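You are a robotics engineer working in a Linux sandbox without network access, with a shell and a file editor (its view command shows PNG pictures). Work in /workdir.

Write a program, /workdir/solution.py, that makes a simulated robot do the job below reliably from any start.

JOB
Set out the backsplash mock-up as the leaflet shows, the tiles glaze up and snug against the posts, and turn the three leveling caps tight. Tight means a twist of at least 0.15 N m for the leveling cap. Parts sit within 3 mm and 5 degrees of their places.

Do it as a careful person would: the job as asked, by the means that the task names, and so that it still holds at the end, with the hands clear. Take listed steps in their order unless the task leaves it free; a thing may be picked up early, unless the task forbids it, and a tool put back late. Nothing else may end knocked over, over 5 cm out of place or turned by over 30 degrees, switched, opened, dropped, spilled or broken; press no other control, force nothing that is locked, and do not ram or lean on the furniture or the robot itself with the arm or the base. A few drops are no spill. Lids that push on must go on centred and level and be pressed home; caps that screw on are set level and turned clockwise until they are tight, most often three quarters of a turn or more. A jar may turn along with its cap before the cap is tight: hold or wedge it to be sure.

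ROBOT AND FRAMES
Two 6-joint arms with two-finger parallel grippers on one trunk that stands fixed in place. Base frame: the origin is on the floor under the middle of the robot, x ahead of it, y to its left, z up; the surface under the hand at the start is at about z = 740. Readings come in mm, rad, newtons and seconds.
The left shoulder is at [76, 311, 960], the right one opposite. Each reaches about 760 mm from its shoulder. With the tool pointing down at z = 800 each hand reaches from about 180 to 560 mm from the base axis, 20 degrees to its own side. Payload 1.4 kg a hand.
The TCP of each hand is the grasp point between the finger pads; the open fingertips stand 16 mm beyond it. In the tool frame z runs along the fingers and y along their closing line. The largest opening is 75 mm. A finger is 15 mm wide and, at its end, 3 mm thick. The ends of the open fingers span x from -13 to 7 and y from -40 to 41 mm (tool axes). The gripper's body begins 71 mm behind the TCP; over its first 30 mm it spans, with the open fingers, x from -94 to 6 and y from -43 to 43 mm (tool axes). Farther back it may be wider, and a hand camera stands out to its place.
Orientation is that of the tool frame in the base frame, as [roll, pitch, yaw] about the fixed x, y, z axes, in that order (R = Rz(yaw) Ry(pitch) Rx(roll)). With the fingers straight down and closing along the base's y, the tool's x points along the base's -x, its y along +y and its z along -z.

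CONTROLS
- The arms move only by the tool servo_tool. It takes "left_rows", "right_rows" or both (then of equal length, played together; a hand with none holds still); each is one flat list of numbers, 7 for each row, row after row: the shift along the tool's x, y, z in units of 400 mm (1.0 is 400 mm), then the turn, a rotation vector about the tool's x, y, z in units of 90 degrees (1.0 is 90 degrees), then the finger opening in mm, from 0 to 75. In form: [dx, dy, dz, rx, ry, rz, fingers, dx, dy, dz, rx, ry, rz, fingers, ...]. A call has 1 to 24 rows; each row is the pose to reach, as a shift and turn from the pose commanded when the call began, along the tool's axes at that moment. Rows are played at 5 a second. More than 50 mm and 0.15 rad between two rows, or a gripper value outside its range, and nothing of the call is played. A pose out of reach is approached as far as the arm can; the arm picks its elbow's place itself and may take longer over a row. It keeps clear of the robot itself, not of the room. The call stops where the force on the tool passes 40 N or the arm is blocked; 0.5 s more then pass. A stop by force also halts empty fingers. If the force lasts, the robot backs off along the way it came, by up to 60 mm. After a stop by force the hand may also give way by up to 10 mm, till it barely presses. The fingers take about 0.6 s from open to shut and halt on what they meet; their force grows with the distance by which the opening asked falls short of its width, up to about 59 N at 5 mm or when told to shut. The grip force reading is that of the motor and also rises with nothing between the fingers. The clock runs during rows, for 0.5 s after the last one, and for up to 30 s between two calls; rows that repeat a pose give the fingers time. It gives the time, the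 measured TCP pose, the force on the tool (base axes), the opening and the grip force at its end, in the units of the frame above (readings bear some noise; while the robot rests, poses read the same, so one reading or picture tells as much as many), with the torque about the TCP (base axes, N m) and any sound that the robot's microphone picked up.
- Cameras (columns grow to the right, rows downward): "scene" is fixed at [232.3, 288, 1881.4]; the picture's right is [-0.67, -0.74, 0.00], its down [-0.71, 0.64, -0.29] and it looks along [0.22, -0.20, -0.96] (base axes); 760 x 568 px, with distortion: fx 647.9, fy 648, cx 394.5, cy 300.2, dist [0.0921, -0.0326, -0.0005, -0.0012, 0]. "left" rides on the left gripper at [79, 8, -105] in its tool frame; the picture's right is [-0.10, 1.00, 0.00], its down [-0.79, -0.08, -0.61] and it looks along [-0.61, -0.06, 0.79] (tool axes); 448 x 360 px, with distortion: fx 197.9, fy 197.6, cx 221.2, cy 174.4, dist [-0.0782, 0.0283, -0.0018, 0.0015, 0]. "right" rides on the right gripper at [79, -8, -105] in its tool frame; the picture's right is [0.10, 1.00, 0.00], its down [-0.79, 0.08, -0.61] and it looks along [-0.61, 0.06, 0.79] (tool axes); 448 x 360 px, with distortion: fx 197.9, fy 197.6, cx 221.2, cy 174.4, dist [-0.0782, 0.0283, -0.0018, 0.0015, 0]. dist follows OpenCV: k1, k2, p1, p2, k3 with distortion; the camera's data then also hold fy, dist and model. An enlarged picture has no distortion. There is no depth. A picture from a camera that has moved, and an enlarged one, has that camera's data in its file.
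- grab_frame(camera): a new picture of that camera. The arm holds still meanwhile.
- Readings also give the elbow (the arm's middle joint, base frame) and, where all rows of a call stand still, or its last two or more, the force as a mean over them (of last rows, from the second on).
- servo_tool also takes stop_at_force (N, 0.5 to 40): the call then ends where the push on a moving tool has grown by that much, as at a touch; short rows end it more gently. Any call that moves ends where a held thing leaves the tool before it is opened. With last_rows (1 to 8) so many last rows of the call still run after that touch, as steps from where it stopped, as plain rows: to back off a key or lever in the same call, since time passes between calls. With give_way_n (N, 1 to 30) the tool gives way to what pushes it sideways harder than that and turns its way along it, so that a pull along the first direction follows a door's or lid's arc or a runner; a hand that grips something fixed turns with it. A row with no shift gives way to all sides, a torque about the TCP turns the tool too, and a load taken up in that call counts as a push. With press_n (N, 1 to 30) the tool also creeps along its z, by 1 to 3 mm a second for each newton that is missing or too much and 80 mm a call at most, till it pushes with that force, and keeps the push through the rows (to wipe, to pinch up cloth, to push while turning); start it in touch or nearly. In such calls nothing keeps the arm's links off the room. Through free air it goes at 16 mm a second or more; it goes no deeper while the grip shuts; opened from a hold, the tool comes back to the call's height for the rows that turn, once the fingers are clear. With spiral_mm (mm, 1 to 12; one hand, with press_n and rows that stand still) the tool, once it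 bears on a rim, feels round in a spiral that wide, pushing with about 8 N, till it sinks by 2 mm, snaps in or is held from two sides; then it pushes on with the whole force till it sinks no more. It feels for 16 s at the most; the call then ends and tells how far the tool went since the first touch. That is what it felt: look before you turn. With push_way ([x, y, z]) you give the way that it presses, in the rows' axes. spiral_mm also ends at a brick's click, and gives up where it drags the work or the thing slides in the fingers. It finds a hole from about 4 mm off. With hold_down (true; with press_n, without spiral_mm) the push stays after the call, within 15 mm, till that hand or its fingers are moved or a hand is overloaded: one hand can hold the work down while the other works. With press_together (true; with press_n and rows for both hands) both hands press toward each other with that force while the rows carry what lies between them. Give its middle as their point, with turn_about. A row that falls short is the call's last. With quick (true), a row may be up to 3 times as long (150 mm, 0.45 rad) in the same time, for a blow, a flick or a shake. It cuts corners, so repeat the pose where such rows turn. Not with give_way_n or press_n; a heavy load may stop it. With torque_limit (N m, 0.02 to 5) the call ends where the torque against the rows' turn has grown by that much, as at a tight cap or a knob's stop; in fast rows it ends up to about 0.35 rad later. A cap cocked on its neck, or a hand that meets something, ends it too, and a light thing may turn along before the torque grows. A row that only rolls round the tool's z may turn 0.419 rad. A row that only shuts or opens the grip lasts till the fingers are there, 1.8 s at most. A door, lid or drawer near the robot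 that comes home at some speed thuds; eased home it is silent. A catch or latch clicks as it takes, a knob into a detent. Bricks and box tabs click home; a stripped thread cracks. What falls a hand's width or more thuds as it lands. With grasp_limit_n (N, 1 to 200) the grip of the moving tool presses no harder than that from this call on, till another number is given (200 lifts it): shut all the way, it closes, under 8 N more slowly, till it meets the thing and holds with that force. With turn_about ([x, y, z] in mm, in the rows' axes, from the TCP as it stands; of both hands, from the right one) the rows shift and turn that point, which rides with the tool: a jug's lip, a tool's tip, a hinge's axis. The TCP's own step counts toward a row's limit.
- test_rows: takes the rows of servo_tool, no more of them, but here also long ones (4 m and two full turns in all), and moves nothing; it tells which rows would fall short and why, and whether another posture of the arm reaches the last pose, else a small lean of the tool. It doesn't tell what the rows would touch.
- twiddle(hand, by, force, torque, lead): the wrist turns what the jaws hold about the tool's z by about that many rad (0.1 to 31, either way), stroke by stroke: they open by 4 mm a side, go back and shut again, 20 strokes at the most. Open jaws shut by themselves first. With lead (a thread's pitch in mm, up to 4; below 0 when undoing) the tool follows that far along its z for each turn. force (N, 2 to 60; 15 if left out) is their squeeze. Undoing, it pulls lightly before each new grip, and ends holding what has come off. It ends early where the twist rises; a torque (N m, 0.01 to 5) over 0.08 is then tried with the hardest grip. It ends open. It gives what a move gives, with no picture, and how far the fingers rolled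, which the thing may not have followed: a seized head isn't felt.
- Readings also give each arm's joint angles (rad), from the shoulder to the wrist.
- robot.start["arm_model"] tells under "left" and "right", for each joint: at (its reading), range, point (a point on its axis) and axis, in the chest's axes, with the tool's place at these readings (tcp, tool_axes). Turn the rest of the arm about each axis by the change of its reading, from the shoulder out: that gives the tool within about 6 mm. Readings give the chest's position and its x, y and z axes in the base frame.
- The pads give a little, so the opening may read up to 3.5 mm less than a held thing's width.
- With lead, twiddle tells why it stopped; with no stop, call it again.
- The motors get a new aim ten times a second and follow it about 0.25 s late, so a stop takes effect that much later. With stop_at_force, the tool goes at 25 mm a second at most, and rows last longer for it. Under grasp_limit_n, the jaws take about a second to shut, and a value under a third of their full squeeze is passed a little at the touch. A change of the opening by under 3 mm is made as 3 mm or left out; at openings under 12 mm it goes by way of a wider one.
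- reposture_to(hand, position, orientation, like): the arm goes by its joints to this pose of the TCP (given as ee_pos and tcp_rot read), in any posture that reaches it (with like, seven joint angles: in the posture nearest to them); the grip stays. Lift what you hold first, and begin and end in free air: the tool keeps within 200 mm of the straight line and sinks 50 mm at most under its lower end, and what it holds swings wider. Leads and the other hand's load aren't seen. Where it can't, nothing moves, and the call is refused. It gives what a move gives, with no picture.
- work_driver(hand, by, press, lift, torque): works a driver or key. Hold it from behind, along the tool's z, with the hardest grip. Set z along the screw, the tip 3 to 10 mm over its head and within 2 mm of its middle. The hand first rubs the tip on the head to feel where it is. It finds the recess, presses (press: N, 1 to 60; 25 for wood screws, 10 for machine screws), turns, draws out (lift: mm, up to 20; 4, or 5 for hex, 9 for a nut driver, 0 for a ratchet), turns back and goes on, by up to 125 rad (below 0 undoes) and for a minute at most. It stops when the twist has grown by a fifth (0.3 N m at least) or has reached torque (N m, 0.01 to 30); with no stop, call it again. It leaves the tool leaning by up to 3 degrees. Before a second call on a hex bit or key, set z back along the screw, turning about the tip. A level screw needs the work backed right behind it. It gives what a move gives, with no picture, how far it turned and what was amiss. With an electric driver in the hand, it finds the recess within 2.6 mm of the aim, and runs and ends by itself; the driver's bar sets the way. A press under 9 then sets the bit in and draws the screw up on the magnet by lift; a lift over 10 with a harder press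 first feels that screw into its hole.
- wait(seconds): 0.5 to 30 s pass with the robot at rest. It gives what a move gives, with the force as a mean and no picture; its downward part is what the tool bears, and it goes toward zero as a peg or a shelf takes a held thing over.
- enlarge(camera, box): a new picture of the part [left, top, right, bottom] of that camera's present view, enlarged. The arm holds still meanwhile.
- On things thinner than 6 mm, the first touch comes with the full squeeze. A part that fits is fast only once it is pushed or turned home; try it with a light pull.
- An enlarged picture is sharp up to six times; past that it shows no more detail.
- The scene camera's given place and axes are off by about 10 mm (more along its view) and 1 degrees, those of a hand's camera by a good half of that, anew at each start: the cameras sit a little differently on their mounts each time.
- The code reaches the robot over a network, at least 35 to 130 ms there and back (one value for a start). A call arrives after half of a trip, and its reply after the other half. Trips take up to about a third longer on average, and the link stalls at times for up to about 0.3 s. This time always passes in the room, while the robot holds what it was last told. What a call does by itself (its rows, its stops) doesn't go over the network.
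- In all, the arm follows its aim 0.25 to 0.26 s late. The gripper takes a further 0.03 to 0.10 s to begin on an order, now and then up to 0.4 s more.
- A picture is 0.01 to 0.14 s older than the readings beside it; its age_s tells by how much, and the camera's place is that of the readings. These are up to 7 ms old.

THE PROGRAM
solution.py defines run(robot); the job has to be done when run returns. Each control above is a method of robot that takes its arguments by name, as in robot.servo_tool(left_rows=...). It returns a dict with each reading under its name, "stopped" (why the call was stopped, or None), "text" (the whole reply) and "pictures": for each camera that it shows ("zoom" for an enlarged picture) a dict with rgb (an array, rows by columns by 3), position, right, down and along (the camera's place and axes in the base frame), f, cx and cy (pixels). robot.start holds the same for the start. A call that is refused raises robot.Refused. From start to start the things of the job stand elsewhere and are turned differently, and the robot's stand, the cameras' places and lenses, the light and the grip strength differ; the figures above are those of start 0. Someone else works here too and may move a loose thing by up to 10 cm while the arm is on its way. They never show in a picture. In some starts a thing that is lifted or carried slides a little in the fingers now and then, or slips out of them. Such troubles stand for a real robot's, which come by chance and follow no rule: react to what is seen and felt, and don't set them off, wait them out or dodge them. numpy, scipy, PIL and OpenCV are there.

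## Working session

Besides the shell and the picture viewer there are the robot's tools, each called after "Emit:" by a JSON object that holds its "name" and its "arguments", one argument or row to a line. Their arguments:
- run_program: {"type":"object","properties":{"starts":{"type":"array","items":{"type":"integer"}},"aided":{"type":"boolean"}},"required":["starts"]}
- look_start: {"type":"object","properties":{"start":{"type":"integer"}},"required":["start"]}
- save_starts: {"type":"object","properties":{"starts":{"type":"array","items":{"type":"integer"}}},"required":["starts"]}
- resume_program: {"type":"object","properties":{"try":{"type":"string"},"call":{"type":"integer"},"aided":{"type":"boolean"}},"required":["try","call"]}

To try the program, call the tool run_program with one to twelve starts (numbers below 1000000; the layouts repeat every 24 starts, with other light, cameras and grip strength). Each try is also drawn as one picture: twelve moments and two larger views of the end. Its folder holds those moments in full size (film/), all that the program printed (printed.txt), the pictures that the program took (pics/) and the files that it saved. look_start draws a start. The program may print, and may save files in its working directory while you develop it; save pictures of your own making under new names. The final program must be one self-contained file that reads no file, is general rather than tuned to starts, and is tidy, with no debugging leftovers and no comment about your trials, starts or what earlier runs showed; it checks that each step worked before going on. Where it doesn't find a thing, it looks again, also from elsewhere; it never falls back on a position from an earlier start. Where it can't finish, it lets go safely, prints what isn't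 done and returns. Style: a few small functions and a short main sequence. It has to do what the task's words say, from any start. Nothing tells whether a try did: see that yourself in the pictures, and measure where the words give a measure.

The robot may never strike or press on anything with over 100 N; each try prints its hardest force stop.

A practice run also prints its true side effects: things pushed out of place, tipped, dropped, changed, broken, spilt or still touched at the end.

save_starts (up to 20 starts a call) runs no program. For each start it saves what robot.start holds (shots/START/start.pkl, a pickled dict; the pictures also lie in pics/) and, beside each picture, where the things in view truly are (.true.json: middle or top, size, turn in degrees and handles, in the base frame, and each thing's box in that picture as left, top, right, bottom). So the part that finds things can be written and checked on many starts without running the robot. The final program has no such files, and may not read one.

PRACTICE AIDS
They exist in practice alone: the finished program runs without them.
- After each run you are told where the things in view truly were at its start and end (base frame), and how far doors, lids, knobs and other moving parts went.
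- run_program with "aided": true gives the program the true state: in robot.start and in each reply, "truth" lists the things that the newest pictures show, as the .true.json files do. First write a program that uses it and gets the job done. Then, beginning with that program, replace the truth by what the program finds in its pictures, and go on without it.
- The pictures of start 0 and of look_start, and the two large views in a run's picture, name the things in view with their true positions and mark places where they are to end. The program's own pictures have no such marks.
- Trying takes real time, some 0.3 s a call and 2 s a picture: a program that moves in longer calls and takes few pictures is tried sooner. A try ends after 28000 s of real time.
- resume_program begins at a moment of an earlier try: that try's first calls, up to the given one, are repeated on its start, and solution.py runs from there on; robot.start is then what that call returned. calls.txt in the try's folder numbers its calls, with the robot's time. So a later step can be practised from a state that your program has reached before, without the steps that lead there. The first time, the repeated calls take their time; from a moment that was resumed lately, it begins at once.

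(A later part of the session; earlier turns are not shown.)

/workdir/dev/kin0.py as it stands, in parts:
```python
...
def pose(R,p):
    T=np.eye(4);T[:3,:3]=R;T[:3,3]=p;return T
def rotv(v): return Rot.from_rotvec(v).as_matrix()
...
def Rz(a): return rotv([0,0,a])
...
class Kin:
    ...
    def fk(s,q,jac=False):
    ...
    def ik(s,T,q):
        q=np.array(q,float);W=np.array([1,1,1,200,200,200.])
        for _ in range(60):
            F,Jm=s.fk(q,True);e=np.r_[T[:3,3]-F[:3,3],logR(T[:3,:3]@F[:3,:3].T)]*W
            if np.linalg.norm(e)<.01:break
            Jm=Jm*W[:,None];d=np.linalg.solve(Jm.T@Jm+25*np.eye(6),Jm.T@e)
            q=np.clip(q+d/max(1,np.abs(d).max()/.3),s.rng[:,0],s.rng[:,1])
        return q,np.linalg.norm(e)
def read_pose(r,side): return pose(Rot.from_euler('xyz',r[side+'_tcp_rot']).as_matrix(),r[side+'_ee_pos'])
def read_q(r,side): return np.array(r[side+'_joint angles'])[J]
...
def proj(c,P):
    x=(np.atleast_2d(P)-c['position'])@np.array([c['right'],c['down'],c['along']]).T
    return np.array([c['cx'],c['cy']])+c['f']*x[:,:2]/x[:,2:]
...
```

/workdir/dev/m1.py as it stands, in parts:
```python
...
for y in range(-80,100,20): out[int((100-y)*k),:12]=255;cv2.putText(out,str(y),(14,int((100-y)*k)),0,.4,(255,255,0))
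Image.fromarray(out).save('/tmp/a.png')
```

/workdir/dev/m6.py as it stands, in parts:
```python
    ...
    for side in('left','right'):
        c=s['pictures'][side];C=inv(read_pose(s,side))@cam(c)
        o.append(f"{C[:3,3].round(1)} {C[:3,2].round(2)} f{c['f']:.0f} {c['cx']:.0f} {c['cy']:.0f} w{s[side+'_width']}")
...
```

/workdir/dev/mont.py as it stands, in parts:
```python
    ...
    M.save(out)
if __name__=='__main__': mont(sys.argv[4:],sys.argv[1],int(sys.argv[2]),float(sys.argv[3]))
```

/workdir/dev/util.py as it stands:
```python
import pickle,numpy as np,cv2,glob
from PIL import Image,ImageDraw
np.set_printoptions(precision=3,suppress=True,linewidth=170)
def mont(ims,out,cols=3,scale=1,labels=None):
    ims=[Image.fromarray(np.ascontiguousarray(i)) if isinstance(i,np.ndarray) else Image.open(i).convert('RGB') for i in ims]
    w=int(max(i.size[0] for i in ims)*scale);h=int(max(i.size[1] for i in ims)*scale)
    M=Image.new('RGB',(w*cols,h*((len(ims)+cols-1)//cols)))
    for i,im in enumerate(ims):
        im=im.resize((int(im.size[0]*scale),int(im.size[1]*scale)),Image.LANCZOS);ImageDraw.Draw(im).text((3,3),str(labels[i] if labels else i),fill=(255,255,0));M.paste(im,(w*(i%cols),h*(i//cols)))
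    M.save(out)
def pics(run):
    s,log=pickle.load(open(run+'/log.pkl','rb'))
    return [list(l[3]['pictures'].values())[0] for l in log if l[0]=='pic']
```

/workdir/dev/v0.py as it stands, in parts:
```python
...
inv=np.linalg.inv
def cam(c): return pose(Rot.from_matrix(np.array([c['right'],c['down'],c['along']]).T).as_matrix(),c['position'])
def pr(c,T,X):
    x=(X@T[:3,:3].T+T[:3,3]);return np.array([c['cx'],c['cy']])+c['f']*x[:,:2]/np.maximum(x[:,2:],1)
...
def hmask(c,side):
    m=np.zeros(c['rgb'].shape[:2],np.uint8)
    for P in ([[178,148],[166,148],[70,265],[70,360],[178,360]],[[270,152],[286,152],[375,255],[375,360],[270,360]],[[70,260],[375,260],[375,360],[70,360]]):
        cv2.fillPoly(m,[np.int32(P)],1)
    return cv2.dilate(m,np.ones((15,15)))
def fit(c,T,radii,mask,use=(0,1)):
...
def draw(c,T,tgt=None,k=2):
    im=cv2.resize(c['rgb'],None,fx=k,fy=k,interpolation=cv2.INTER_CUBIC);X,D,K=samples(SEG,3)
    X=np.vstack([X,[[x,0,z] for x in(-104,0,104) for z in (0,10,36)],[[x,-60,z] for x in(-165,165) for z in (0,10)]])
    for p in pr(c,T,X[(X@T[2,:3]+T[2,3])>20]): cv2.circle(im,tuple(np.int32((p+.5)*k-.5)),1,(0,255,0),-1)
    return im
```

```bash
cd /workdir/dev; cat > m7.py <<'E'
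from v0 import *
s,log=pickle.load(open('../runs/008_start26/log.pkl','rb'))
L=[l for l in log if l[0]=='pic']
def rect(i,axes,rng,k,off=(0,0,0),gam=.6,grid=10):
    l=L[i];c=list(l[3]['pictures'].values())[0];M=read_pose(l[4],'right')
    a=np.arange(rng[0],rng[1],1/k);b=np.arange(rng[2],rng[3],1/k);A,B=np.meshgrid(a,b)
    X=np.zeros(A.shape+(3,))+off;X[...,axes[0]]+=A;X[...,axes[1]]+=B
    u=proj(c,X.reshape(-1,3)@M[:3,:3].T+M[:3,3]).reshape(A.shape+(2,)).astype(np.float32)
    im=cv2.remap(c['rgb'],u[...,0],u[...,1],cv2.INTER_CUBIC);im=np.uint8(255*(im/255)**gam)
    for x in range(int(np.ceil(rng[0]/grid))*grid,rng[1],grid):
        cv2.line(im,(int((x-rng[0])*k),0),(int((x-rng[0])*k),9999),(0,255,0),1);cv2.putText(im,str(x),(int((x-rng[0])*k)+2,10),0,.35,(255,0,0))
    for x in range(int(np.ceil(rng[2]/grid))*grid,rng[3],grid):
        cv2.line(im,(0,int((x-rng[2])*k)),(9999,int((x-rng[2])*k)),(0,255,0),1);cv2.putText(im,str(x),(2,int((x-rng[2])*k)-2),0,.35,(255,0,0))
    return im
if __name__=='__main__':
    mont([rect(7,(0,2),(-140,110,-190,40),3.4,grid=20),rect(10,(1,2),(-125,125,-190,40),3.4,grid=20)],'/tmp/a.png',cols=2)
    mont([rect(9,(0,2),(-70,20,-40,30),9),rect(12,(1,2),(-45,45,-40,30),9),rect(11,(1,2),(-50,50,-50,30),8)],'/tmp/b.png',cols=2)
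E
python3 m7.py
```

```text
(no output)
```

View /tmp/a.png

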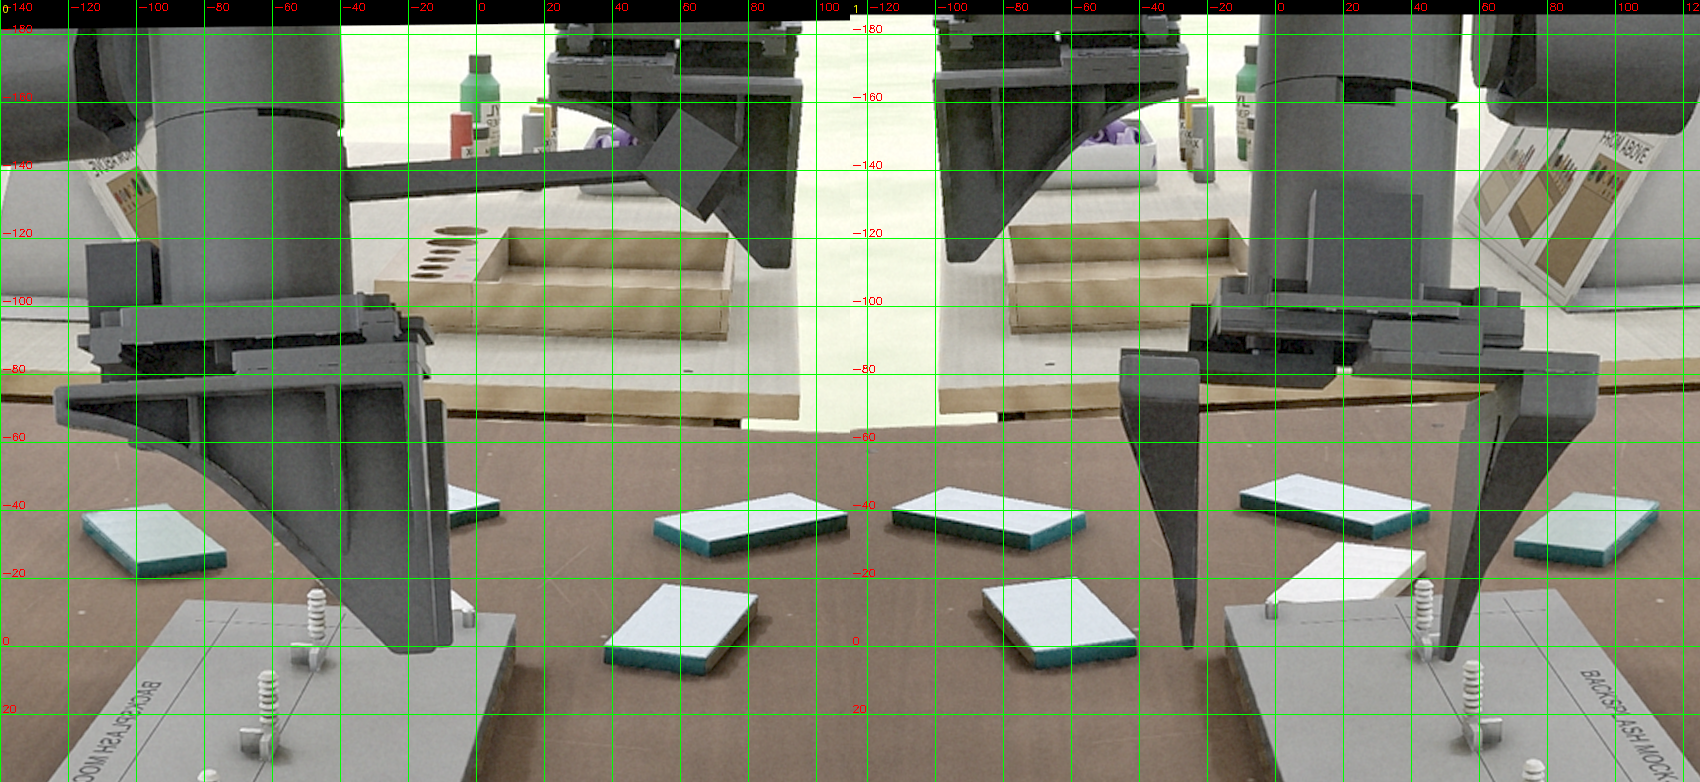

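View /tmp/b.png

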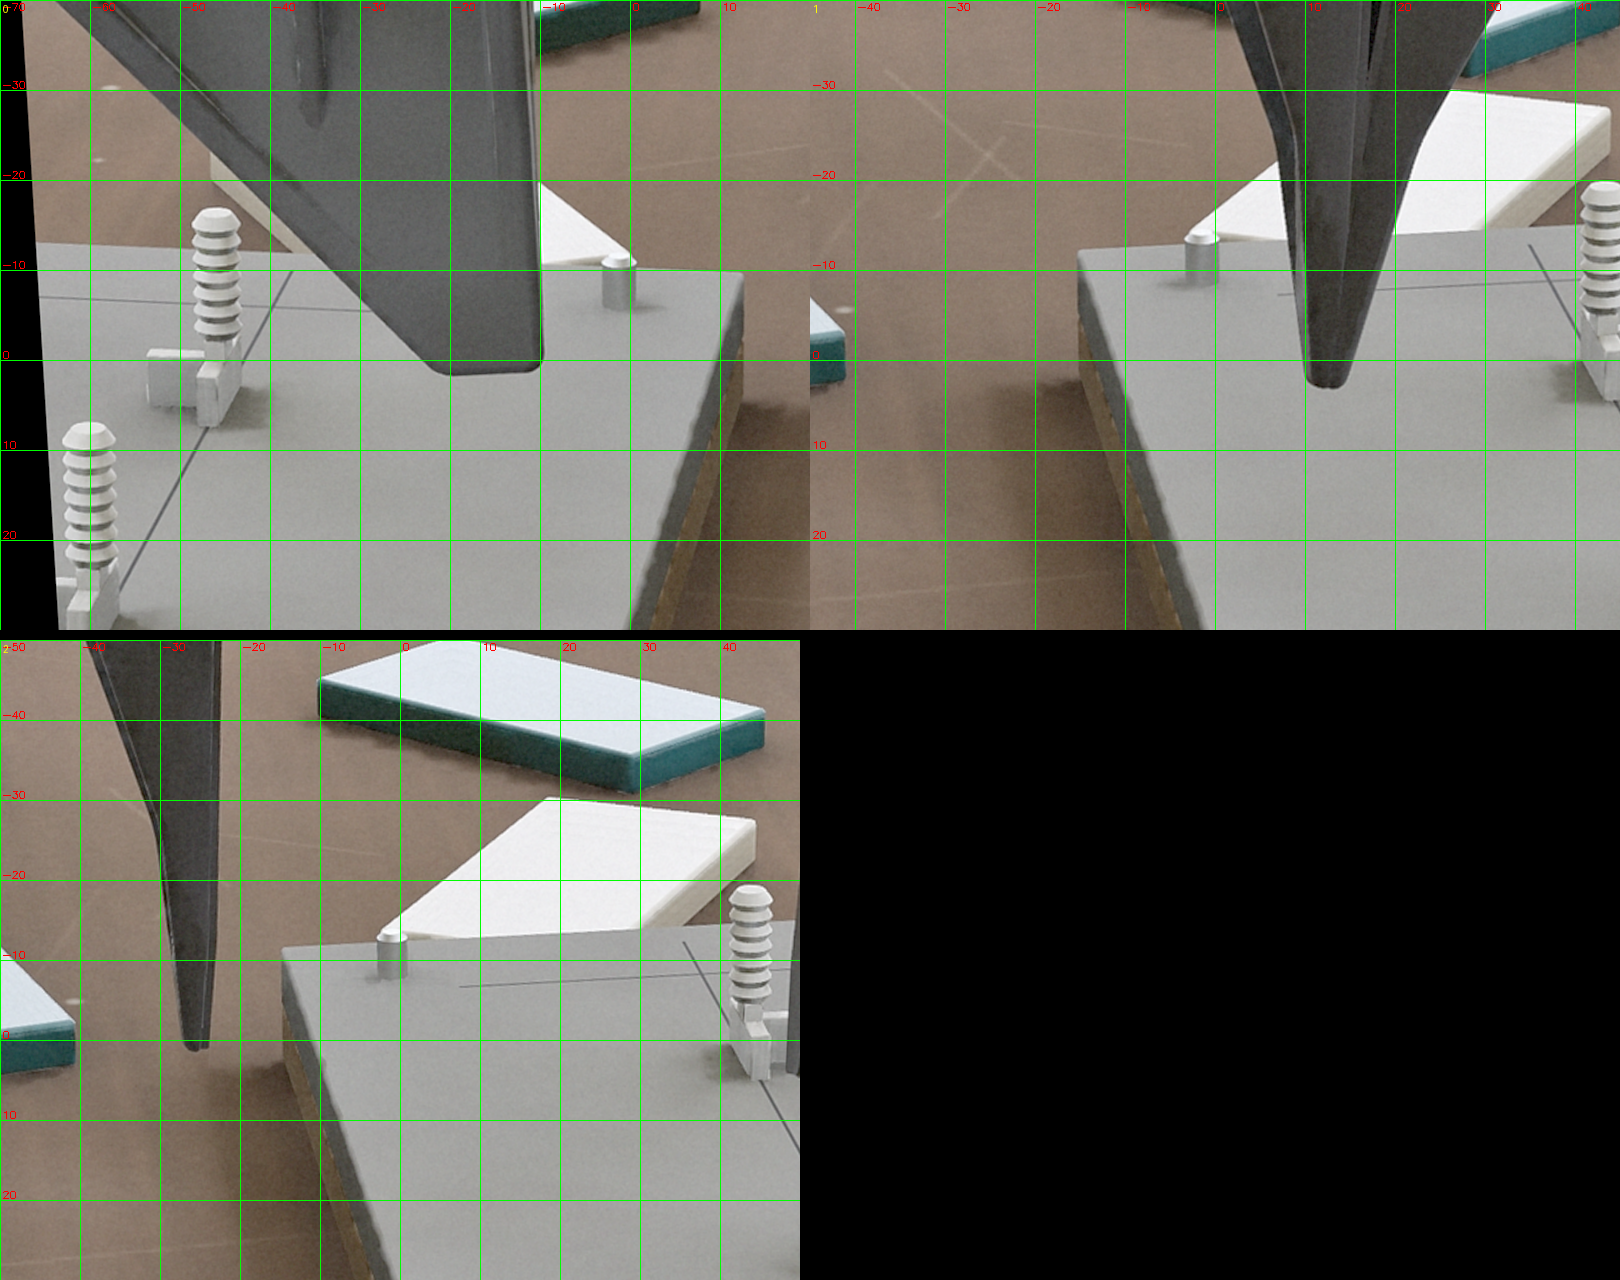

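```bash
cd /workdir/dev; cat > m8.py <<'E'
from v0 import *
s,log=pickle.load(open('../runs/008_start26/log.pkl','rb'))
L=[l for l in log if l[0]=='pic'];P=[list(l[3]['pictures'].values())[0] for l in L]
B=pose(Rz(np.radians(-90)),[468,-120,764])
def rect(c,T,axes,rng,k,off,gam=1,grid=2):
    a=np.arange(rng[0],rng[1],1/k);b=np.arange(rng[2],rng[3],1/k);A,Bq=np.meshgrid(a,b)
    X=np.zeros(A.shape+(3,))+off;X[...,axes[0]]+=A;X[...,axes[1]]+=Bq
    u=pr(c,T,X.reshape(-1,3)).reshape(A.shape+(2,)).astype(np.float32)
    im=cv2.remap(c['rgb'],u[...,0],u[...,1],cv2.INTER_CUBIC);im=np.uint8(np.clip((im-60.)*1.8,0,255))
    for x in range(int(np.ceil(rng[0]/grid))*grid,rng[1],grid):
        for y in range(int(np.ceil(rng[2]/grid))*grid,rng[3],grid): cv2.circle(im,(int((x-rng[0])*k),int((y-rng[2])*k)),1,(0,255,0) if x and y else (255,0,0),-1)
        cv2.putText(im,str(x),(int((x-rng[0])*k)-4,10),0,.3,(255,0,0))
    for x in range(int(np.ceil(rng[2]/grid))*grid,rng[3],grid): cv2.putText(im,str(x),(2,int((x-rng[2])*k)+3),0,.3,(255,0,0))
    return im
Ts=[];ims=[]
for i in(13,15,17,19):
    c=P[i];T,H,res,wt,tgt,K=fit(c,inv(cam(c))@B,(25,15,8,5,3,2,2),hmask(c,'right'));Ts.append(T);ims.append(draw(c,T,k=1));print(inv(T)[:3,3],np.sqrt(np.diag(inv(H)))[:3])
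mont(ims,'/tmp/a.png',cols=4)
mont([rect(P[14],Ts[0],(0,2),(-16,16,-4,40),14,(104,-1.8,0)),rect(P[16],Ts[1],(0,1),(-16,16,-10,22),14,(104,0,9)),rect(P[18],Ts[2],(0,1),(-16,16,-10,22),14,(104,0,9)),rect(P[20],Ts[3],(1,2),(-10,22,-4,40),14,(104,0,0))],'/tmp/b.png',cols=4)
E
python3 m8.py
```

```text
[ 141.546 -102.035  110.914] [0.075 0.113 0.15 ]
[140.224   5.431 160.949] [0.065 0.078 0.146]
[ 73.042  33.941 151.424] [0.048 0.097 0.114]
[209.241 -17.193 112.089] [0.063 0.038 0.055]
```

View /tmp/b.png

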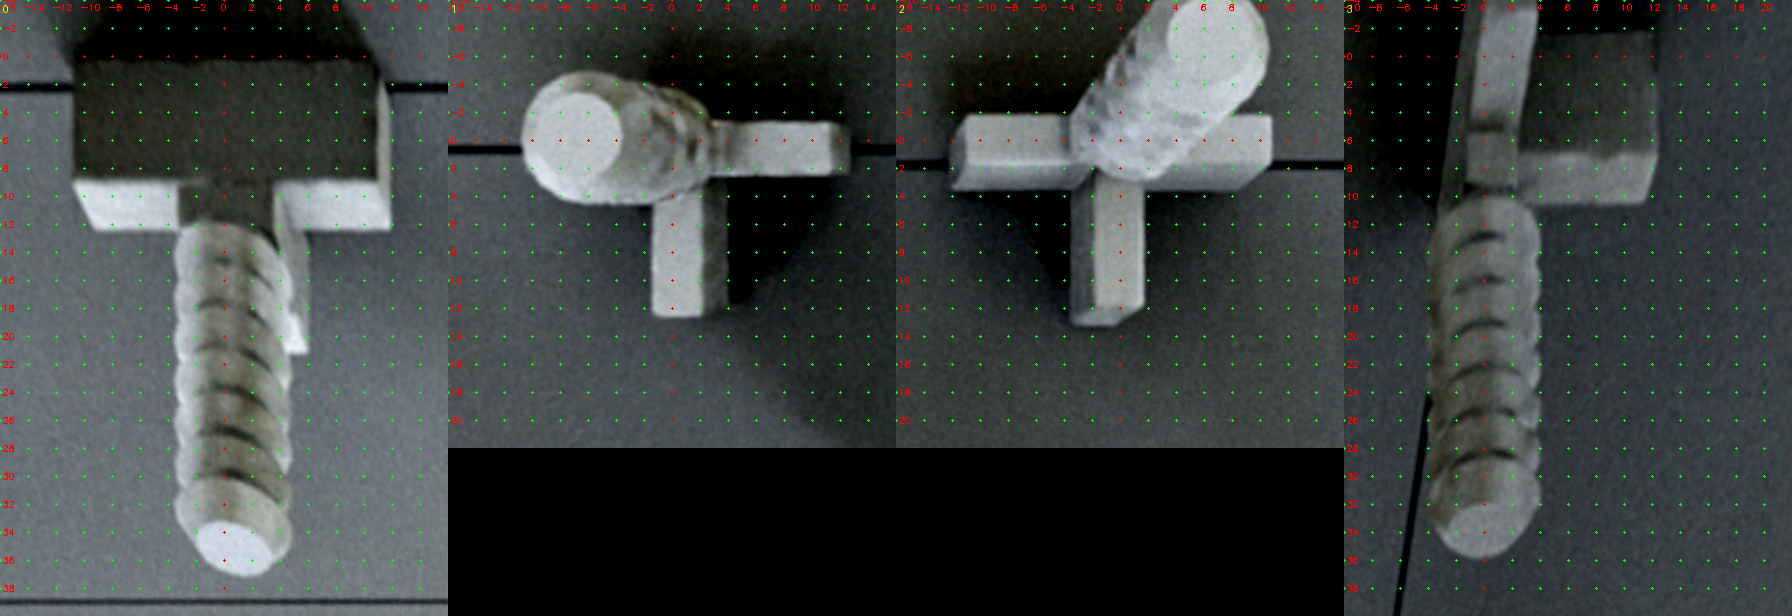

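```bash
cd /workdir/dev
cat > m9.py <<'E'
from v0 import *
for k in (0,5,27):
  s=pickle.load(open(f'../shots/{k}/start.pkl','rb'))
  print(s['chest position'],s['chest axes'])
  for side in('left','right'):
    K=Kin(s,side);q=np.array([0,0,np.pi/2,0,np.pi/2,0]);T,Jm=K.fk(q,True)
    A=Jm[3:].T
    Tt=np.eye(4);P=[]
    for i in range(6):
        P.append(Tt[:3,:3]@K.pt[i]+Tt[:3,3]);R=rotv(K.ax[i]*(q[i]-K.at[i]));Tt=Tt@pose(R,K.pt[i]-R@K.pt[i])
    if k==0 or side=='left': print(side);print(np.c_[A,np.array(P),K.rng]);print(T)
E
python3 m9.py; cat m3.py
```

```text
[-0.1, 0.2, 960.0] [[1.0, -0.0004, 0.0], [0.0004, 1.0, 0.0], [0.0, 0.0, 1.0]]
left
[[   0.       0.      -1.      60.02   300.176  919.1     -2.583    3.019]
 [   0.       1.       0.      79.993  300.156  960.      -1.536    2.059]
 [   0.       1.       0.      79.935  300.135 1224.016    0.035    3.054]
 [   0.       1.       0.     325.019  300.052 1284.011   -1.536    1.536]
 [  -0.       0.       1.     398.983  300.079 1323.524    0.035    3.107]
 [  -1.       0.      -0.     434.326  300.05  1284.046   -2.059    2.059]]
[[   0.       0.       1.     565.276]
 [  -0.       1.      -0.     299.933]
 [  -1.      -0.       0.    1240.05 ]
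 [   0.       0.       0.       1.   ]]
right
[[   0.       0.       1.      59.78  -299.824  919.1     -2.583    3.019]
 [   0.       1.       0.      79.794 -299.856  960.      -1.536    2.059]
 [   0.       1.       0.      79.835 -299.836 1223.987    0.035    3.054]
 [   0.       1.       0.     324.784 -299.952 1283.936   -1.536    1.536]
 [  -0.       0.      -1.     398.726 -299.946 1323.462    0.035    3.107]
 [   1.      -0.001   -0.     434.09  -299.97  1283.941   -2.059    2.059]]
[[  -0.       0.001    1.     565.038]
 [  -0.       1.      -0.001 -300.072]
 [  -1.      -0.      -0.    1239.935]
 [   0.       0.       0.       1.   ]]
[-0.0, 0.2, 960.0] [[1.0, -0.0004, 0.0], [0.0004, 1.0, 0.0], [0.0, 0.0, 1.0]]
left
[[   0.       0.      -1.      60.12   300.176  919.1     -2.583    3.019]
 [   0.       1.       0.      80.146  300.187  960.      -1.536    2.059]
 [   0.       1.      -0.      80.159  300.131 1224.027    0.035    3.054]
 [   0.       1.      -0.     325.135  300.068 1283.976   -1.536    1.536]
 [  -0.       0.       1.     399.119  300.019 1323.415    0.035    3.107]
 [  -1.       0.001   -0.     434.437  299.956 1283.943   -2.059    2.059]]
[[   0.       0.001    1.     565.352]
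 [  -0.       1.      -0.001  299.915]
 [  -1.      -0.       0.    1239.977]
 [   0.       0.       0.       1.   ]]
[0.2, 0.0, 960.0] [[1.0, -0.0004, 0.0], [0.0004, 1.0, 0.0], [0.0, 0.0, 1.0]]
left
[[   0.       0.      -1.      60.32   299.976  919.1     -2.583    3.019]
 [   0.       1.       0.      80.306  299.981  960.      -1.536    2.059]
 [   0.       1.       0.      80.332  299.965 1223.974    0.035    3.054]
 [   0.       1.      -0.     325.284  299.801 1283.936   -1.536    1.536]
 [   0.      -0.       1.     399.248  299.839 1323.5      0.035    3.107]
 [  -1.       0.       0.     434.593  299.819 1283.928   -2.059    2.059]]
[[  -0.       0.       1.     565.504]
 [   0.       1.      -0.     299.819]
 [  -1.       0.      -0.    1239.98 ]
 [   0.       0.       0.       1.   ]]
from v0 import *
import sys
def torque(K,q):
    T,Jm=K.fk(q,True);A=Jm[3:].T
    P=[];X=np.eye(4)
    for i in range(6):
        P.append(X[:3,:3]@K.pt[i]+X[:3,3]);R=rotv(K.ax[i]*(q[i]-K.at[i]));X=X@pose(R,K.pt[i]-R@K.pt[i])
    ms=[(1,1.0,(P[1]+P[2])/2),(2,1.0,(P[2]+P[3])/2),(3,.5,P[4]),(5,1.0,(T@[-40,0,-110,1])[:3])]
    return np.array([sum(np.cross(c-P[i],[0,0,-9.81e-3*m])@A[i] for k,m,c in ms if k>=i) for i in range(6)])
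def skew(v):return np.array([[0,-v[2],v[1]],[v[2],0,-v[0]],[-v[1],v[0],0]])
for run in sys.argv[1:]:
  st,B,out=pickle.load(open(f'cal_{run}.pkl','rb'))
  _,log=pickle.load(open(f'../runs/{run}/log.pkl','rb'));cmd={l[4]['time']:l[2] for l in log if l[0]=='go'}
  for side in('right','left'):
    K=Kin(st,side);O=[o for o in out if o['side']==side and o['fr']>.93][:38]
    for o in O:
        o['M']=read_pose(o['r'],side);o['q']=read_q(o['r'],side);o['tau']=torque(K,o['q']);o['lag']=K.ik(o['M'],o['q'])[0]-K.ik(cmd[o['r']['time']],o['q'])[0]
        o['Hs']=np.linalg.cholesky(inv(inv(o['H']*.1+1e-3*np.eye(6))+np.diag([.09]*3+[4e-6]*3))).T
    print(run,side,len(O))
    for mode in('','c','cb','cs','cg','cbg','cbgB','cbsgB'):
        x=np.zeros(46);pri=np.r_[[3]*6,[6]*3,[1]*3,1,1,3,1,[1]*24,[3]*3,[1]*3]
        for it in range(6):
            Bx=B@pose(Rz(x[15]/100),x[12:15]);HH=np.diag(1/pri**2);g=-x/pri**2;E=[];chi=[]
            for o in O:
                F=np.zeros((6,46));F[:,:6]=np.eye(6)
                if 'c' in mode:F[:,16:22]=np.diag(o['tau'])
                if 'b' in mode:F[:,22:28]=np.diag(np.tanh(o['lag']/.003))
                if 's' in mode:F[:,28:34]=np.diag(o['q']-[.5,.7,1.3,.9,1.57,0])
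                if 'g' in mode:F[:,34:40]=np.diag(np.tanh(o['tau']/.05))
                F/=57.3;T,Jm=K.fk(o['q']+F@x,True);Ct=pose(rotv(x[43:46]/57.3),x[40:43]+[60,0,960]-rotv(x[43:46]/57.3)@[60,0,960])@T@inv(K.fk(o['q']))@o['C']@pose(rotv(x[9:12]/57.3),x[6:9])
                D=o['T']@inv(inv(Ct)@Bx);e=np.r_[(D@[0,0,130,1])[:3]-[0,0,130],logR(D[:3,:3])];E.append(e)
                p=(Ct@[0,0,130,1])[:3];R=Ct[:3,:3];G=np.vstack([Jm[:3]-skew(p-T[:3,3])@Jm[3:],Jm[3:]])@F
                G[:3,6:9]=R;G[:3,9:12]=-R@skew([0,0,130])/57.3;G[3:,9:12]=R/57.3;G[:3,12:15]=-B[:3,:3];G[:3,15]=-np.cross([0,0,1],p-B[:3,3])/100;G[5,15]=-.01
                if 'B' in mode:G[:3,40:43]=np.eye(3);G[:3,43:46]=-skew(p-[60,0,960])/57.3;G[3:,43:46]=np.eye(3)/57.3
                G=-np.vstack([R.T@G[:3],R.T@G[3:]]);A=o['Hs']@G;b=o['Hs']@e;w=1/(1+b@b/30) if it>1 else 1;HH+=w*A.T@A;g+=w*A.T@b;chi.append(b@b)
            x+=np.linalg.solve(HH,g)
        E=np.array(E);print('  %6s'%mode,'med',np.median(np.abs(E[:,:3]),0)*1.5,np.degrees(np.median(np.abs(E[:,3:]),0)*1.5),'chi',np.median(chi).round(1))
        if mode in('cbgB',):print('      off',x[:6],'cam',x[6:12],'board',x[12:16],'\n      c',x[16:22],'b',x[22:28],'g',x[34:40],'B',x[40:])
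    L=[l for l in log if l[0]=='go' and l[1]==side];lag=[];tau=[]
    for l in L:
        q=read_q(l[4],side);qm=K.ik(read_pose(l[4],side),q)[0];lag.append(qm-K.ik(l[2],q)[0]);Jm=K.fk(q,True)[1]
        tau.append(Jm[:3].T@l[4][side+'_contact_force']/1000+Jm[3:].T@l[4][side+'_ft_torque'])
    lag=np.array(lag);tau=np.array(tau);print('   kp',[np.polyfit(lag[:,i],tau[:,i],1).round(2) for i in range(6)],[np.corrcoef(lag[:,i],tau[:,i])[0,1].round(2) for i in range(6)])
```

```bash
cd /workdir/dev; cat e4.py m5.py; python3 m5.py 2>&1 | head -60; cat m4.py
```

```text
def run(robot):
    log=[]
    A=Arm0(robot,'right',log);rng=np.random.default_rng(0)
    q=np.array([0,0.5,1.5,1,1.57,0])
    goq(A,A.kin.ik(A.aim([400,-100,930],lean=20),q)[0])
    T0=A.aim([470,-60,850],lean=20,yaw=50);q0=A.kin.ik(T0,q)[0];goq(A,q0)
    band=np.radians([.35,1.05,.8,.6,.65,.7])
    def tgt():
        T=T0.copy();T[:3,3]+=rng.uniform(-2,2,3);return A.kin.ik(T,q0)[0]
    sg=np.array([1,1,-1,1,1,1.])
    for n,amp in((1,3),(3,3),(8,3),(1,5),(3,5),(8,5),(16,5)):
        for t in range(10):
            g=tgt();s=g-sg*band*amp
            play(A,[s,s,s]+[s+(g-s)*(k+1)/n for k in range(n)]+[g],('ramp',n,amp))
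    for rep,a0,a1,n in((1,3,0,16),(1,2,.5,20),(2,2,.6,10),(1,4,0,22),(2,1.6,.8,10)):
        for t in range(10):
            g=tgt();am=np.linspace(a0,a1,n)*(-1)**np.arange(n)
            play(A,[g+sg*band*a for a in am for _ in range(rep)]+[g,g],('dither',rep,a0,a1,n))
    # pulses from the middle of the band
    for j in range(6):
        for a in (1.0,1.3,1.6,2.0,2.5,3.2):
            for s in (1,1,-1,-1):
                g=A.kin.ik(read_pose(A.r,'right'),q0)[0];p=g.copy();p[j]+=s*a*band[j]
                play(A,[g,p,g],('pulse',j,a,s))
    pickle.dump((robot.start,log),open('log.pkl','wb'))
from v0 import *
st,log=pickle.load(open('../runs/007_start0/log.pkl','rb'));K=Kin(st,'right')
L=[l for l in log if l[0]=='play']
D=np.array([np.r_[np.degrees(K.ik(read_pose(l[3],'right'),l[2][-1])[0]-read_q(l[3],'right')),read_pose(l[3],'right')[:3,3]-K.fk(read_q(l[3],'right'))[:3,3]] for l in L])
print(D.mean(0),D.std(0))
P=[l for l in L if l[1][0]=='pulse']
for a,b in list(zip(P,P[1:]))[::1][24:72:2]+list(zip(P,P[1:]))[120:132]:
    print(b[1],np.round((read_q(b[3],'right')-read_q(a[3],'right'))*1000),np.array(b[3]['right_ee_pos'])-a[3]['right_ee_pos'],np.round((np.array(b[3]['right_tcp_rot'])-a[3]['right_tcp_rot'])*1000))
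# still left arm over a long run
st,log=pickle.load(open('../runs/006_start0/log.pkl','rb'))
X=np.array([l[4]['left_ee_pos']+l[4]['left_tcp_rot']+l[4]['left_joint angles'] for l in log if l[0]=='go' and l[1]=='right'][3:60]);print(X.std(0)*1000);print(X[::8])
for l in [l for l in log if l[0]=='pic'][:6]:
    c=l[3]['pictures']['zoom'];print((inv(read_pose(l[4],l[1]))@cam(c))[:3,3],c['position'],c['right'])
[-0.012  0.019 -0.026 -0.005 -0.009 -0.042  0.168  0.    -0.009] [0.039 0.053 0.074 0.076 0.055 0.05  0.268 0.309 0.357]
('pulse', 1, 1.0, 1) [ 0. -1.  5. -7.  0.  0.] [ 0.2 -0.6 -0.5] [ 1.  2. -1.]
('pulse', 1, 1.0, -1) [0. 0. 0. 2. 0. 0.] [-0.1 -0.7  0.2] [-1. -1.  0.]
('pulse', 1, 1.3, 1) [1. 2. 2. 3. 0. 0.] [-1.5 -0.6 -1.7] [-5. -3.  0.]
('pulse', 1, 1.3, -1) [ 0.  0.  0. -3.  0.  0.] [0.5 0.1 0.2] [ 2.  1. -1.]
('pulse', 1, 1.6, 1) [ 0.  3.  3. -2.  2.  0.] [-0.3 -0.7 -1.5] [-2. -4.  0.]
('pulse', 1, 1.6, -1) [0. 0. 0. 2. 0. 0.] [-0.5  0.2  0. ] [-1.  0.  0.]
('pulse', 1, 2.0, 1) [-1.  7.  3. -4.  0.  0.] [-0.5 -1.1 -3.8] [-5. -3. -1.]
('pulse', 1, 2.0, -1) [ 0. -2.  0. -3.  0.  0.] [0.7 0.5 1.1] [4. 3. 0.]
('pulse', 1, 2.5, 1) [-2. 10.  2.  2. -2.  0.] [-1.6 -1.6 -4.7] [-10.  -9.  -2.]
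('pulse', 1, 2.5, -1) [  2. -12.   7.  -4.   0.   0.] [-0.4  0.7  3.6] [8. 6. 2.]
('pulse', 1, 3.2, 1) [-3. 20.  5. -7. -2.  0.] [-1.5 -2.1 -9. ] [-12. -11.  -5.]
('pulse', 1, 3.2, -1) [  0. -21.  14.  -5.  -1.   0.] [-1.  -0.4  5.2] [7. 8. 2.]
('pulse', 2, 1.0, 1) [0. 0. 4. 1. 1. 0.] [-1.6 -0.5 -1. ] [-4. -5.  0.]
('pulse', 2, 1.0, -1) [ 0. -2. -7.  2.  0.  1.] [1.2 1.  1.6] [3. 4. 2.]
('pulse', 2, 1.3, 1) [0. 0. 0. 0. 1. 1.] [-0.1 -0.2 -0.2] [ 2. -2.  0.]
('pulse', 2, 1.3, -1) [ 0.  0. -3.  2.  0.  0.] [1.  0.1 1.5] [2. 2. 0.]
('pulse', 2, 1.6, 1) [-2.  2.  0.  4.  0. -1.] [-0.8 -1.2 -0.5] [-4. -3. -1.]
('pulse', 2, 1.6, -1) [-2.  0.  1. -1. -1.  0.] [ 0.1 -0.1 -0.2] [0. 0. 0.]
('pulse', 2, 2.0, 1) [ 4. -2.  5.  2.  1.  1.] [-2.5  0.7 -1.2] [-3. -3.  1.]
('pulse', 2, 2.0, -1) [ 2.  0. -5. -1.  0. -1.] [1.7 1.2 1.3] [5. 5. 2.]
('pulse', 2, 2.5, 1) [ 0.  0. 11.  1.  0.  0.] [-3.8 -2.7 -3. ] [-11.  -8.  -2.]
('pulse', 2, 2.5, -1) [ -1.   2. -10.   4.   0.   0.] [2.3 1.2 2.4] [3. 4. 0.]
('pulse', 2, 3.2, 1) [-1. -2. 21. -5.  0.  0.] [-4.9 -3.8 -5.4] [-12. -11.  -1.]
('pulse', 2, 3.2, -1) [1. 0. 0. 0. 0. 0.] [-0.5  0.5 -0.1] [ 0. -2.  0.]
('pulse', 5, 1.0, 1) [-2.  0.  0.  0.  0.  4.] [ 0.2 -0.5  0.2] [ 0.  2. -3.]
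('pulse', 5, 1.0, -1) [ 0.  0.  0.  0.  0. -4.] [ 0.4 -0.2 -0.1] [0. 0. 2.]
('pulse', 5, 1.0, -1) [ 0.  0.  0.  0.  0. -3.] [ 0.2  0.  -0.1] [ 0. -2.  3.]
('pulse', 5, 1.3, 1) [0. 2. 0. 0. 0. 3.] [-0.5  0.5 -0.1] [ 0.  0. -2.]
('pulse', 5, 1.3, 1) [ 2. -2.  0.  0.  0.  0.] [-0.2  0.3  0.2] [0. 2. 0.]
('pulse', 5, 1.3, -1) [-2.  0.  0.  0.  0. -3.] [ 0.4 -0.5 -0.1] [ 1. -2.  2.]
('pulse', 5, 1.3, -1) [-2.  0.  0.  0.  0. -4.] [ 0.3 -0.6  0.1] [0. 0. 2.]
('pulse', 5, 1.6, 1) [2. 0. 0. 0. 0. 5.] [-0.3  0.2  0. ] [-1.  0. -3.]
('pulse', 5, 1.6, 1) [0. 2. 0. 0. 0. 4.] [-0.1 -0.1 -0.1] [-1.  0. -4.]
('pulse', 5, 1.6, -1) [-2.  0.  0.  0.  2. -7.] [ 0.4 -0.3  0. ] [2. 0. 5.]
('pulse', 5, 1.6, -1) [ 0. -2.  0.  0.  0. -2.] [ 0.2 -0.1  0.1] [-1. -2.  4.]
('pulse', 5, 2.0, 1) [ 0.  2.  0.  0. -2.  4.] [-0.2  0.1 -0.1] [ 0.  2. -4.]
[ 78.654 238.145 142.203   1.487   1.311   1.391   1.025   1.508   0.      1.655   0.449   1.189   0.899]
[[ 200.4    480.8   1027.4      3.134    0.23    -2.253   -0.904   -0.19     0.       1.792    1.307    1.574   -0.016]
 [ 200.1    480.5   1027.1      3.134    0.23    -2.251   -0.906   -0.192    0.       1.796    1.307    1.574   -0.016]
 [ 200.4    480.1   1026.9      3.136    0.232   -2.251   -0.906   -0.194    0.       1.798    1.306    1.573   -0.014]
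 [ 200.3    480.1   1026.8      3.136    0.232   -2.25    -0.906   -0.194    0.       1.798    1.306    1.573   -0.014]
 [ 200.4    480.    1026.9      3.138    0.232   -2.25    -0.906   -0.195    0.       1.798    1.306    1.571   -0.014]
 [ 200.4    480.    1026.9      3.138    0.232   -2.25    -0.906   -0.195    0.       1.798    1.306    1.571   -0.014]
 [ 200.4    480.    1026.9      3.138    0.234   -2.25    -0.906   -0.195    0.       1.799    1.306    1.571   -0.014]
 [ 200.4    480.    1026.9      3.138    0.234   -2.248   -0.908   -0.195    0.       1.799    1.306    1.571   -0.014]]
[  78.975   -7.347 -105.485] [342.7 -34.4 981.1] [0.756 0.507 0.414]
[  79.107   -7.912 -105.442] [ 344.1  -62.7 1015.4] [-0.744  0.668 -0.013]
[  79.165   -7.535 -105.715] [ 356.2  -74.7 1000.7] [0.798 0.465 0.383]
[  79.211   -7.514 -105.696] [275.4 -42.9 999.3] [0.424 0.895 0.136]
[  78.939   -7.497 -105.477] [335.   31.7 978.2] [0.798 0.595 0.096]
[  79.179   -8.071 -105.585] [354.4 -96.8 928.5] [-0.609  0.792 -0.029]
from v0 import *
import collections
run=sorted(glob.glob('../runs/*'))[-1];print(run)
st,log=pickle.load(open(run+'/log.pkl','rb'));K=Kin(st,'right');G=collections.OrderedDict();prev=None
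for l in log:
    if l[0]!='play':continue
    M=read_pose(l[3],'right');q=K.ik(M,l[2][-1])[0]
    G.setdefault(l[1],[]).append(np.r_[M[:3,3]-K.fk(l[2][-1])[:3,3],np.degrees(q-l[2][-1])])
for k,v in G.items():
    v=np.array(v)
    if k[0]!='pulse':print(k,'mean',v.mean(0).round(2),'sd',v.std(0).round(2))
for j in range(6):
    print(j,[(a,np.concatenate([np.array(G[('pulse',j,a,s)])[:,3+j] for s in(1,-1)]).round(2).tolist()) for a in (1.0,1.3,1.6,2.0,2.5,3.2)])
```

```bash
cd /workdir/dev; sed -i "s#run=sorted(glob.glob('../runs/\*'))\[-1\]#run='../runs/007_start0'#" m4.py; python3 m4.py | head -13; cat > m10.py <<'E'
from v0 import *
for run in('006_start0','006_start25'):
  st,log=pickle.load(open(f'../runs/{run}/log.pkl','rb'))
  for side in('left','right'):
    K=Kin(st,side);C=np.array([inv(read_pose(l[4],side))@cam(l[3]['pictures']['zoom']) for l in log if l[0]=='pic' and l[1]==side])
    print(side,C[:,:3,3].mean(0),C[:,:3,3].std(0),Rot.from_matrix(C[:,:3,:3]).mean().as_euler('ZYX',degrees=True),Rot.from_matrix(C[:,:3,:3]).mean().as_euler('ZXZ',degrees=True))
    L=[l for l in log if l[0]=='go' and l[1]==side];qc=[];qm=[]
    for l in L:
        q=read_q(l[4],side);qm.append(K.ik(read_pose(l[4],side),q)[0]);qc.append(K.ik(l[2],q)[0])
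    qc=np.array(qc);qm=np.array(qm);d=np.diff(qc,axis=0);e=np.degrees(qm-qc)[1:]
    for j in range(6):
        p=d[:,j]>.05;m=d[:,j]<-.05
        print('  J',j+1,'up',np.median(e[p,j]).round(2),e[p,j].std().round(2),'down',np.median(e[m,j]).round(2),e[m,j].std().round(2),end=';')
    print()
l=[l for l in log if l[0]=='pic'][0];print(l[3].keys(),l[3]['text'])
E
python3 m10.py
```

```text
../runs/007_start0
('ramp', 1, 3) mean [ 2.21 -0.79  5.48 -0.36 -0.75  0.06 -0.07 -0.44 -0.38] sd [0.89 1.01 1.35 0.13 0.25 0.35 0.25 0.11 0.13]
('ramp', 3, 3) mean [ 1.43 -0.96  3.35 -0.34 -0.72  0.51 -0.47 -0.5  -0.48] sd [0.61 0.59 0.84 0.06 0.21 0.22 0.13 0.12 0.06]
('ramp', 8, 3) mean [ 1.04 -1.    3.7  -0.34 -0.7   0.36 -0.18 -0.58 -0.55] sd [0.67 0.69 0.48 0.08 0.16 0.31 0.19 0.16 0.18]
('ramp', 1, 5) mean [ 0.58 -0.64  3.85 -0.21 -0.95  0.82 -0.67 -0.37 -0.3 ] sd [0.9  0.82 1.39 0.12 0.25 0.44 0.38 0.15 0.2 ]
('ramp', 3, 5) mean [ 1.36 -1.26  3.21 -0.39 -0.69  0.47 -0.36 -0.6  -0.59] sd [0.83 0.86 0.57 0.13 0.18 0.29 0.28 0.16 0.19]
('ramp', 8, 5) mean [ 0.76 -1.07  3.74 -0.33 -0.82  0.56 -0.34 -0.59 -0.5 ] sd [0.56 0.63 0.62 0.07 0.18 0.31 0.26 0.13 0.12]
('ramp', 16, 5) mean [ 0.57 -1.27  3.4  -0.32 -0.87  0.74 -0.48 -0.54 -0.53] sd [0.57 0.4  0.46 0.08 0.14 0.24 0.24 0.12 0.14]
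('dither', 1, 3, 0, 16) mean [-0.54 -0.98 -1.39 -0.09  0.14  0.03  0.14 -0.09 -0.03] sd [0.7  0.54 0.86 0.07 0.13 0.23 0.21 0.06 0.1 ]
('dither', 1, 2, 0.5, 20) mean [-0.43 -0.93 -2.22 -0.09  0.24  0.04  0.03 -0.06  0.  ] sd [0.39 0.61 0.6  0.07 0.09 0.17 0.2  0.07 0.09]
('dither', 2, 2, 0.6, 10) mean [-0.21 -1.21 -1.25 -0.09  0.11  0.07  0.05  0.04 -0.04] sd [0.65 0.83 1.13 0.05 0.16 0.27 0.19 0.11 0.06]
('dither', 1, 4, 0, 22) mean [-0.29 -1.08 -1.15 -0.12  0.06  0.11  0.02 -0.1  -0.08] sd [0.57 0.53 1.2  0.07 0.2  0.2  0.23 0.08 0.09]
('dither', 2, 1.6, 0.8, 10) mean [-0.44 -1.27 -1.78 -0.11  0.06  0.28 -0.13 -0.07 -0.18] sd [0.69 1.   1.23 0.1  0.18 0.22 0.15 0.1  0.15]
left [  78.954    7.568 -104.424] [0.501 0.552 0.266] [ 95.584  -0.011 -37.773] [-84.401  37.773 179.982]
  J 1 up -0.19 0.15 down 0.26 0.17;  J 2 up -0.77 0.5 down 0.71 0.3;  J 3 up -0.34 0.46 down 0.77 0.72;  J 4 up -0.55 0.41 down 0.41 0.29;  J 5 up -0.37 0.16 down 0.54 0.14;  J 6 up -0.45 0.16 down 0.42 0.17;
right [  79.183   -7.916 -105.546] [0.31 0.36 0.25] [ 84.374  -0.042 -37.736] [-95.572  37.736 179.932]
  J 1 up -0.29 0.17 down 0.24 0.15;  J 2 up -0.5 0.3 down 0.95 0.25;  J 3 up -0.6 0.28 down 0.31 0.49;  J 4 up -0.39 0.29 down 0.47 0.32;  J 5 up -0.59 0.16 down 0.46 0.17;  J 6 up -0.56 0.15 down 0.47 0.25;
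left [  79.531    7.967 -104.667] [0.376 0.724 0.303] [ 95.618   0.039 -37.728] [ -84.431   37.728 -179.937]
  J 1 up -0.23 0.15 down 0.15 0.17;  J 2 up -0.91 0.29 down 0.8 0.31;  J 3 up -0.47 0.24 down 0.71 0.6;  J 4 up -0.48 0.4 down 0.53 0.34;  J 5 up -0.33 0.13 down 0.39 0.15;  J 6 up -0.5 0.2 down 0.4 0.17;
right [  79.181   -7.717 -105.462] [0.288 0.272 0.193] [ 84.416   0.021 -37.759] [ -95.612   37.759 -179.965]
  J 1 up -0.16 0.09 down 0.15 0.15;  J 2 up -0.69 0.53 down 0.85 0.36;  J 3 up -0.35 0.31 down 0.59 0.97;  J 4 up -0.21 0.6 down 0.26 0.27;  J 5 up -0.52 0.13 down 0.44 0.15;  J 6 up -0.37 0.21 down 0.36 0.15;
dict_keys(['stopped', 'text', '0.95 times; it has an f, cx and cy of its own', 'truth', 'pictures']) 0.95 times; it has an f, cx and cy of its own
```

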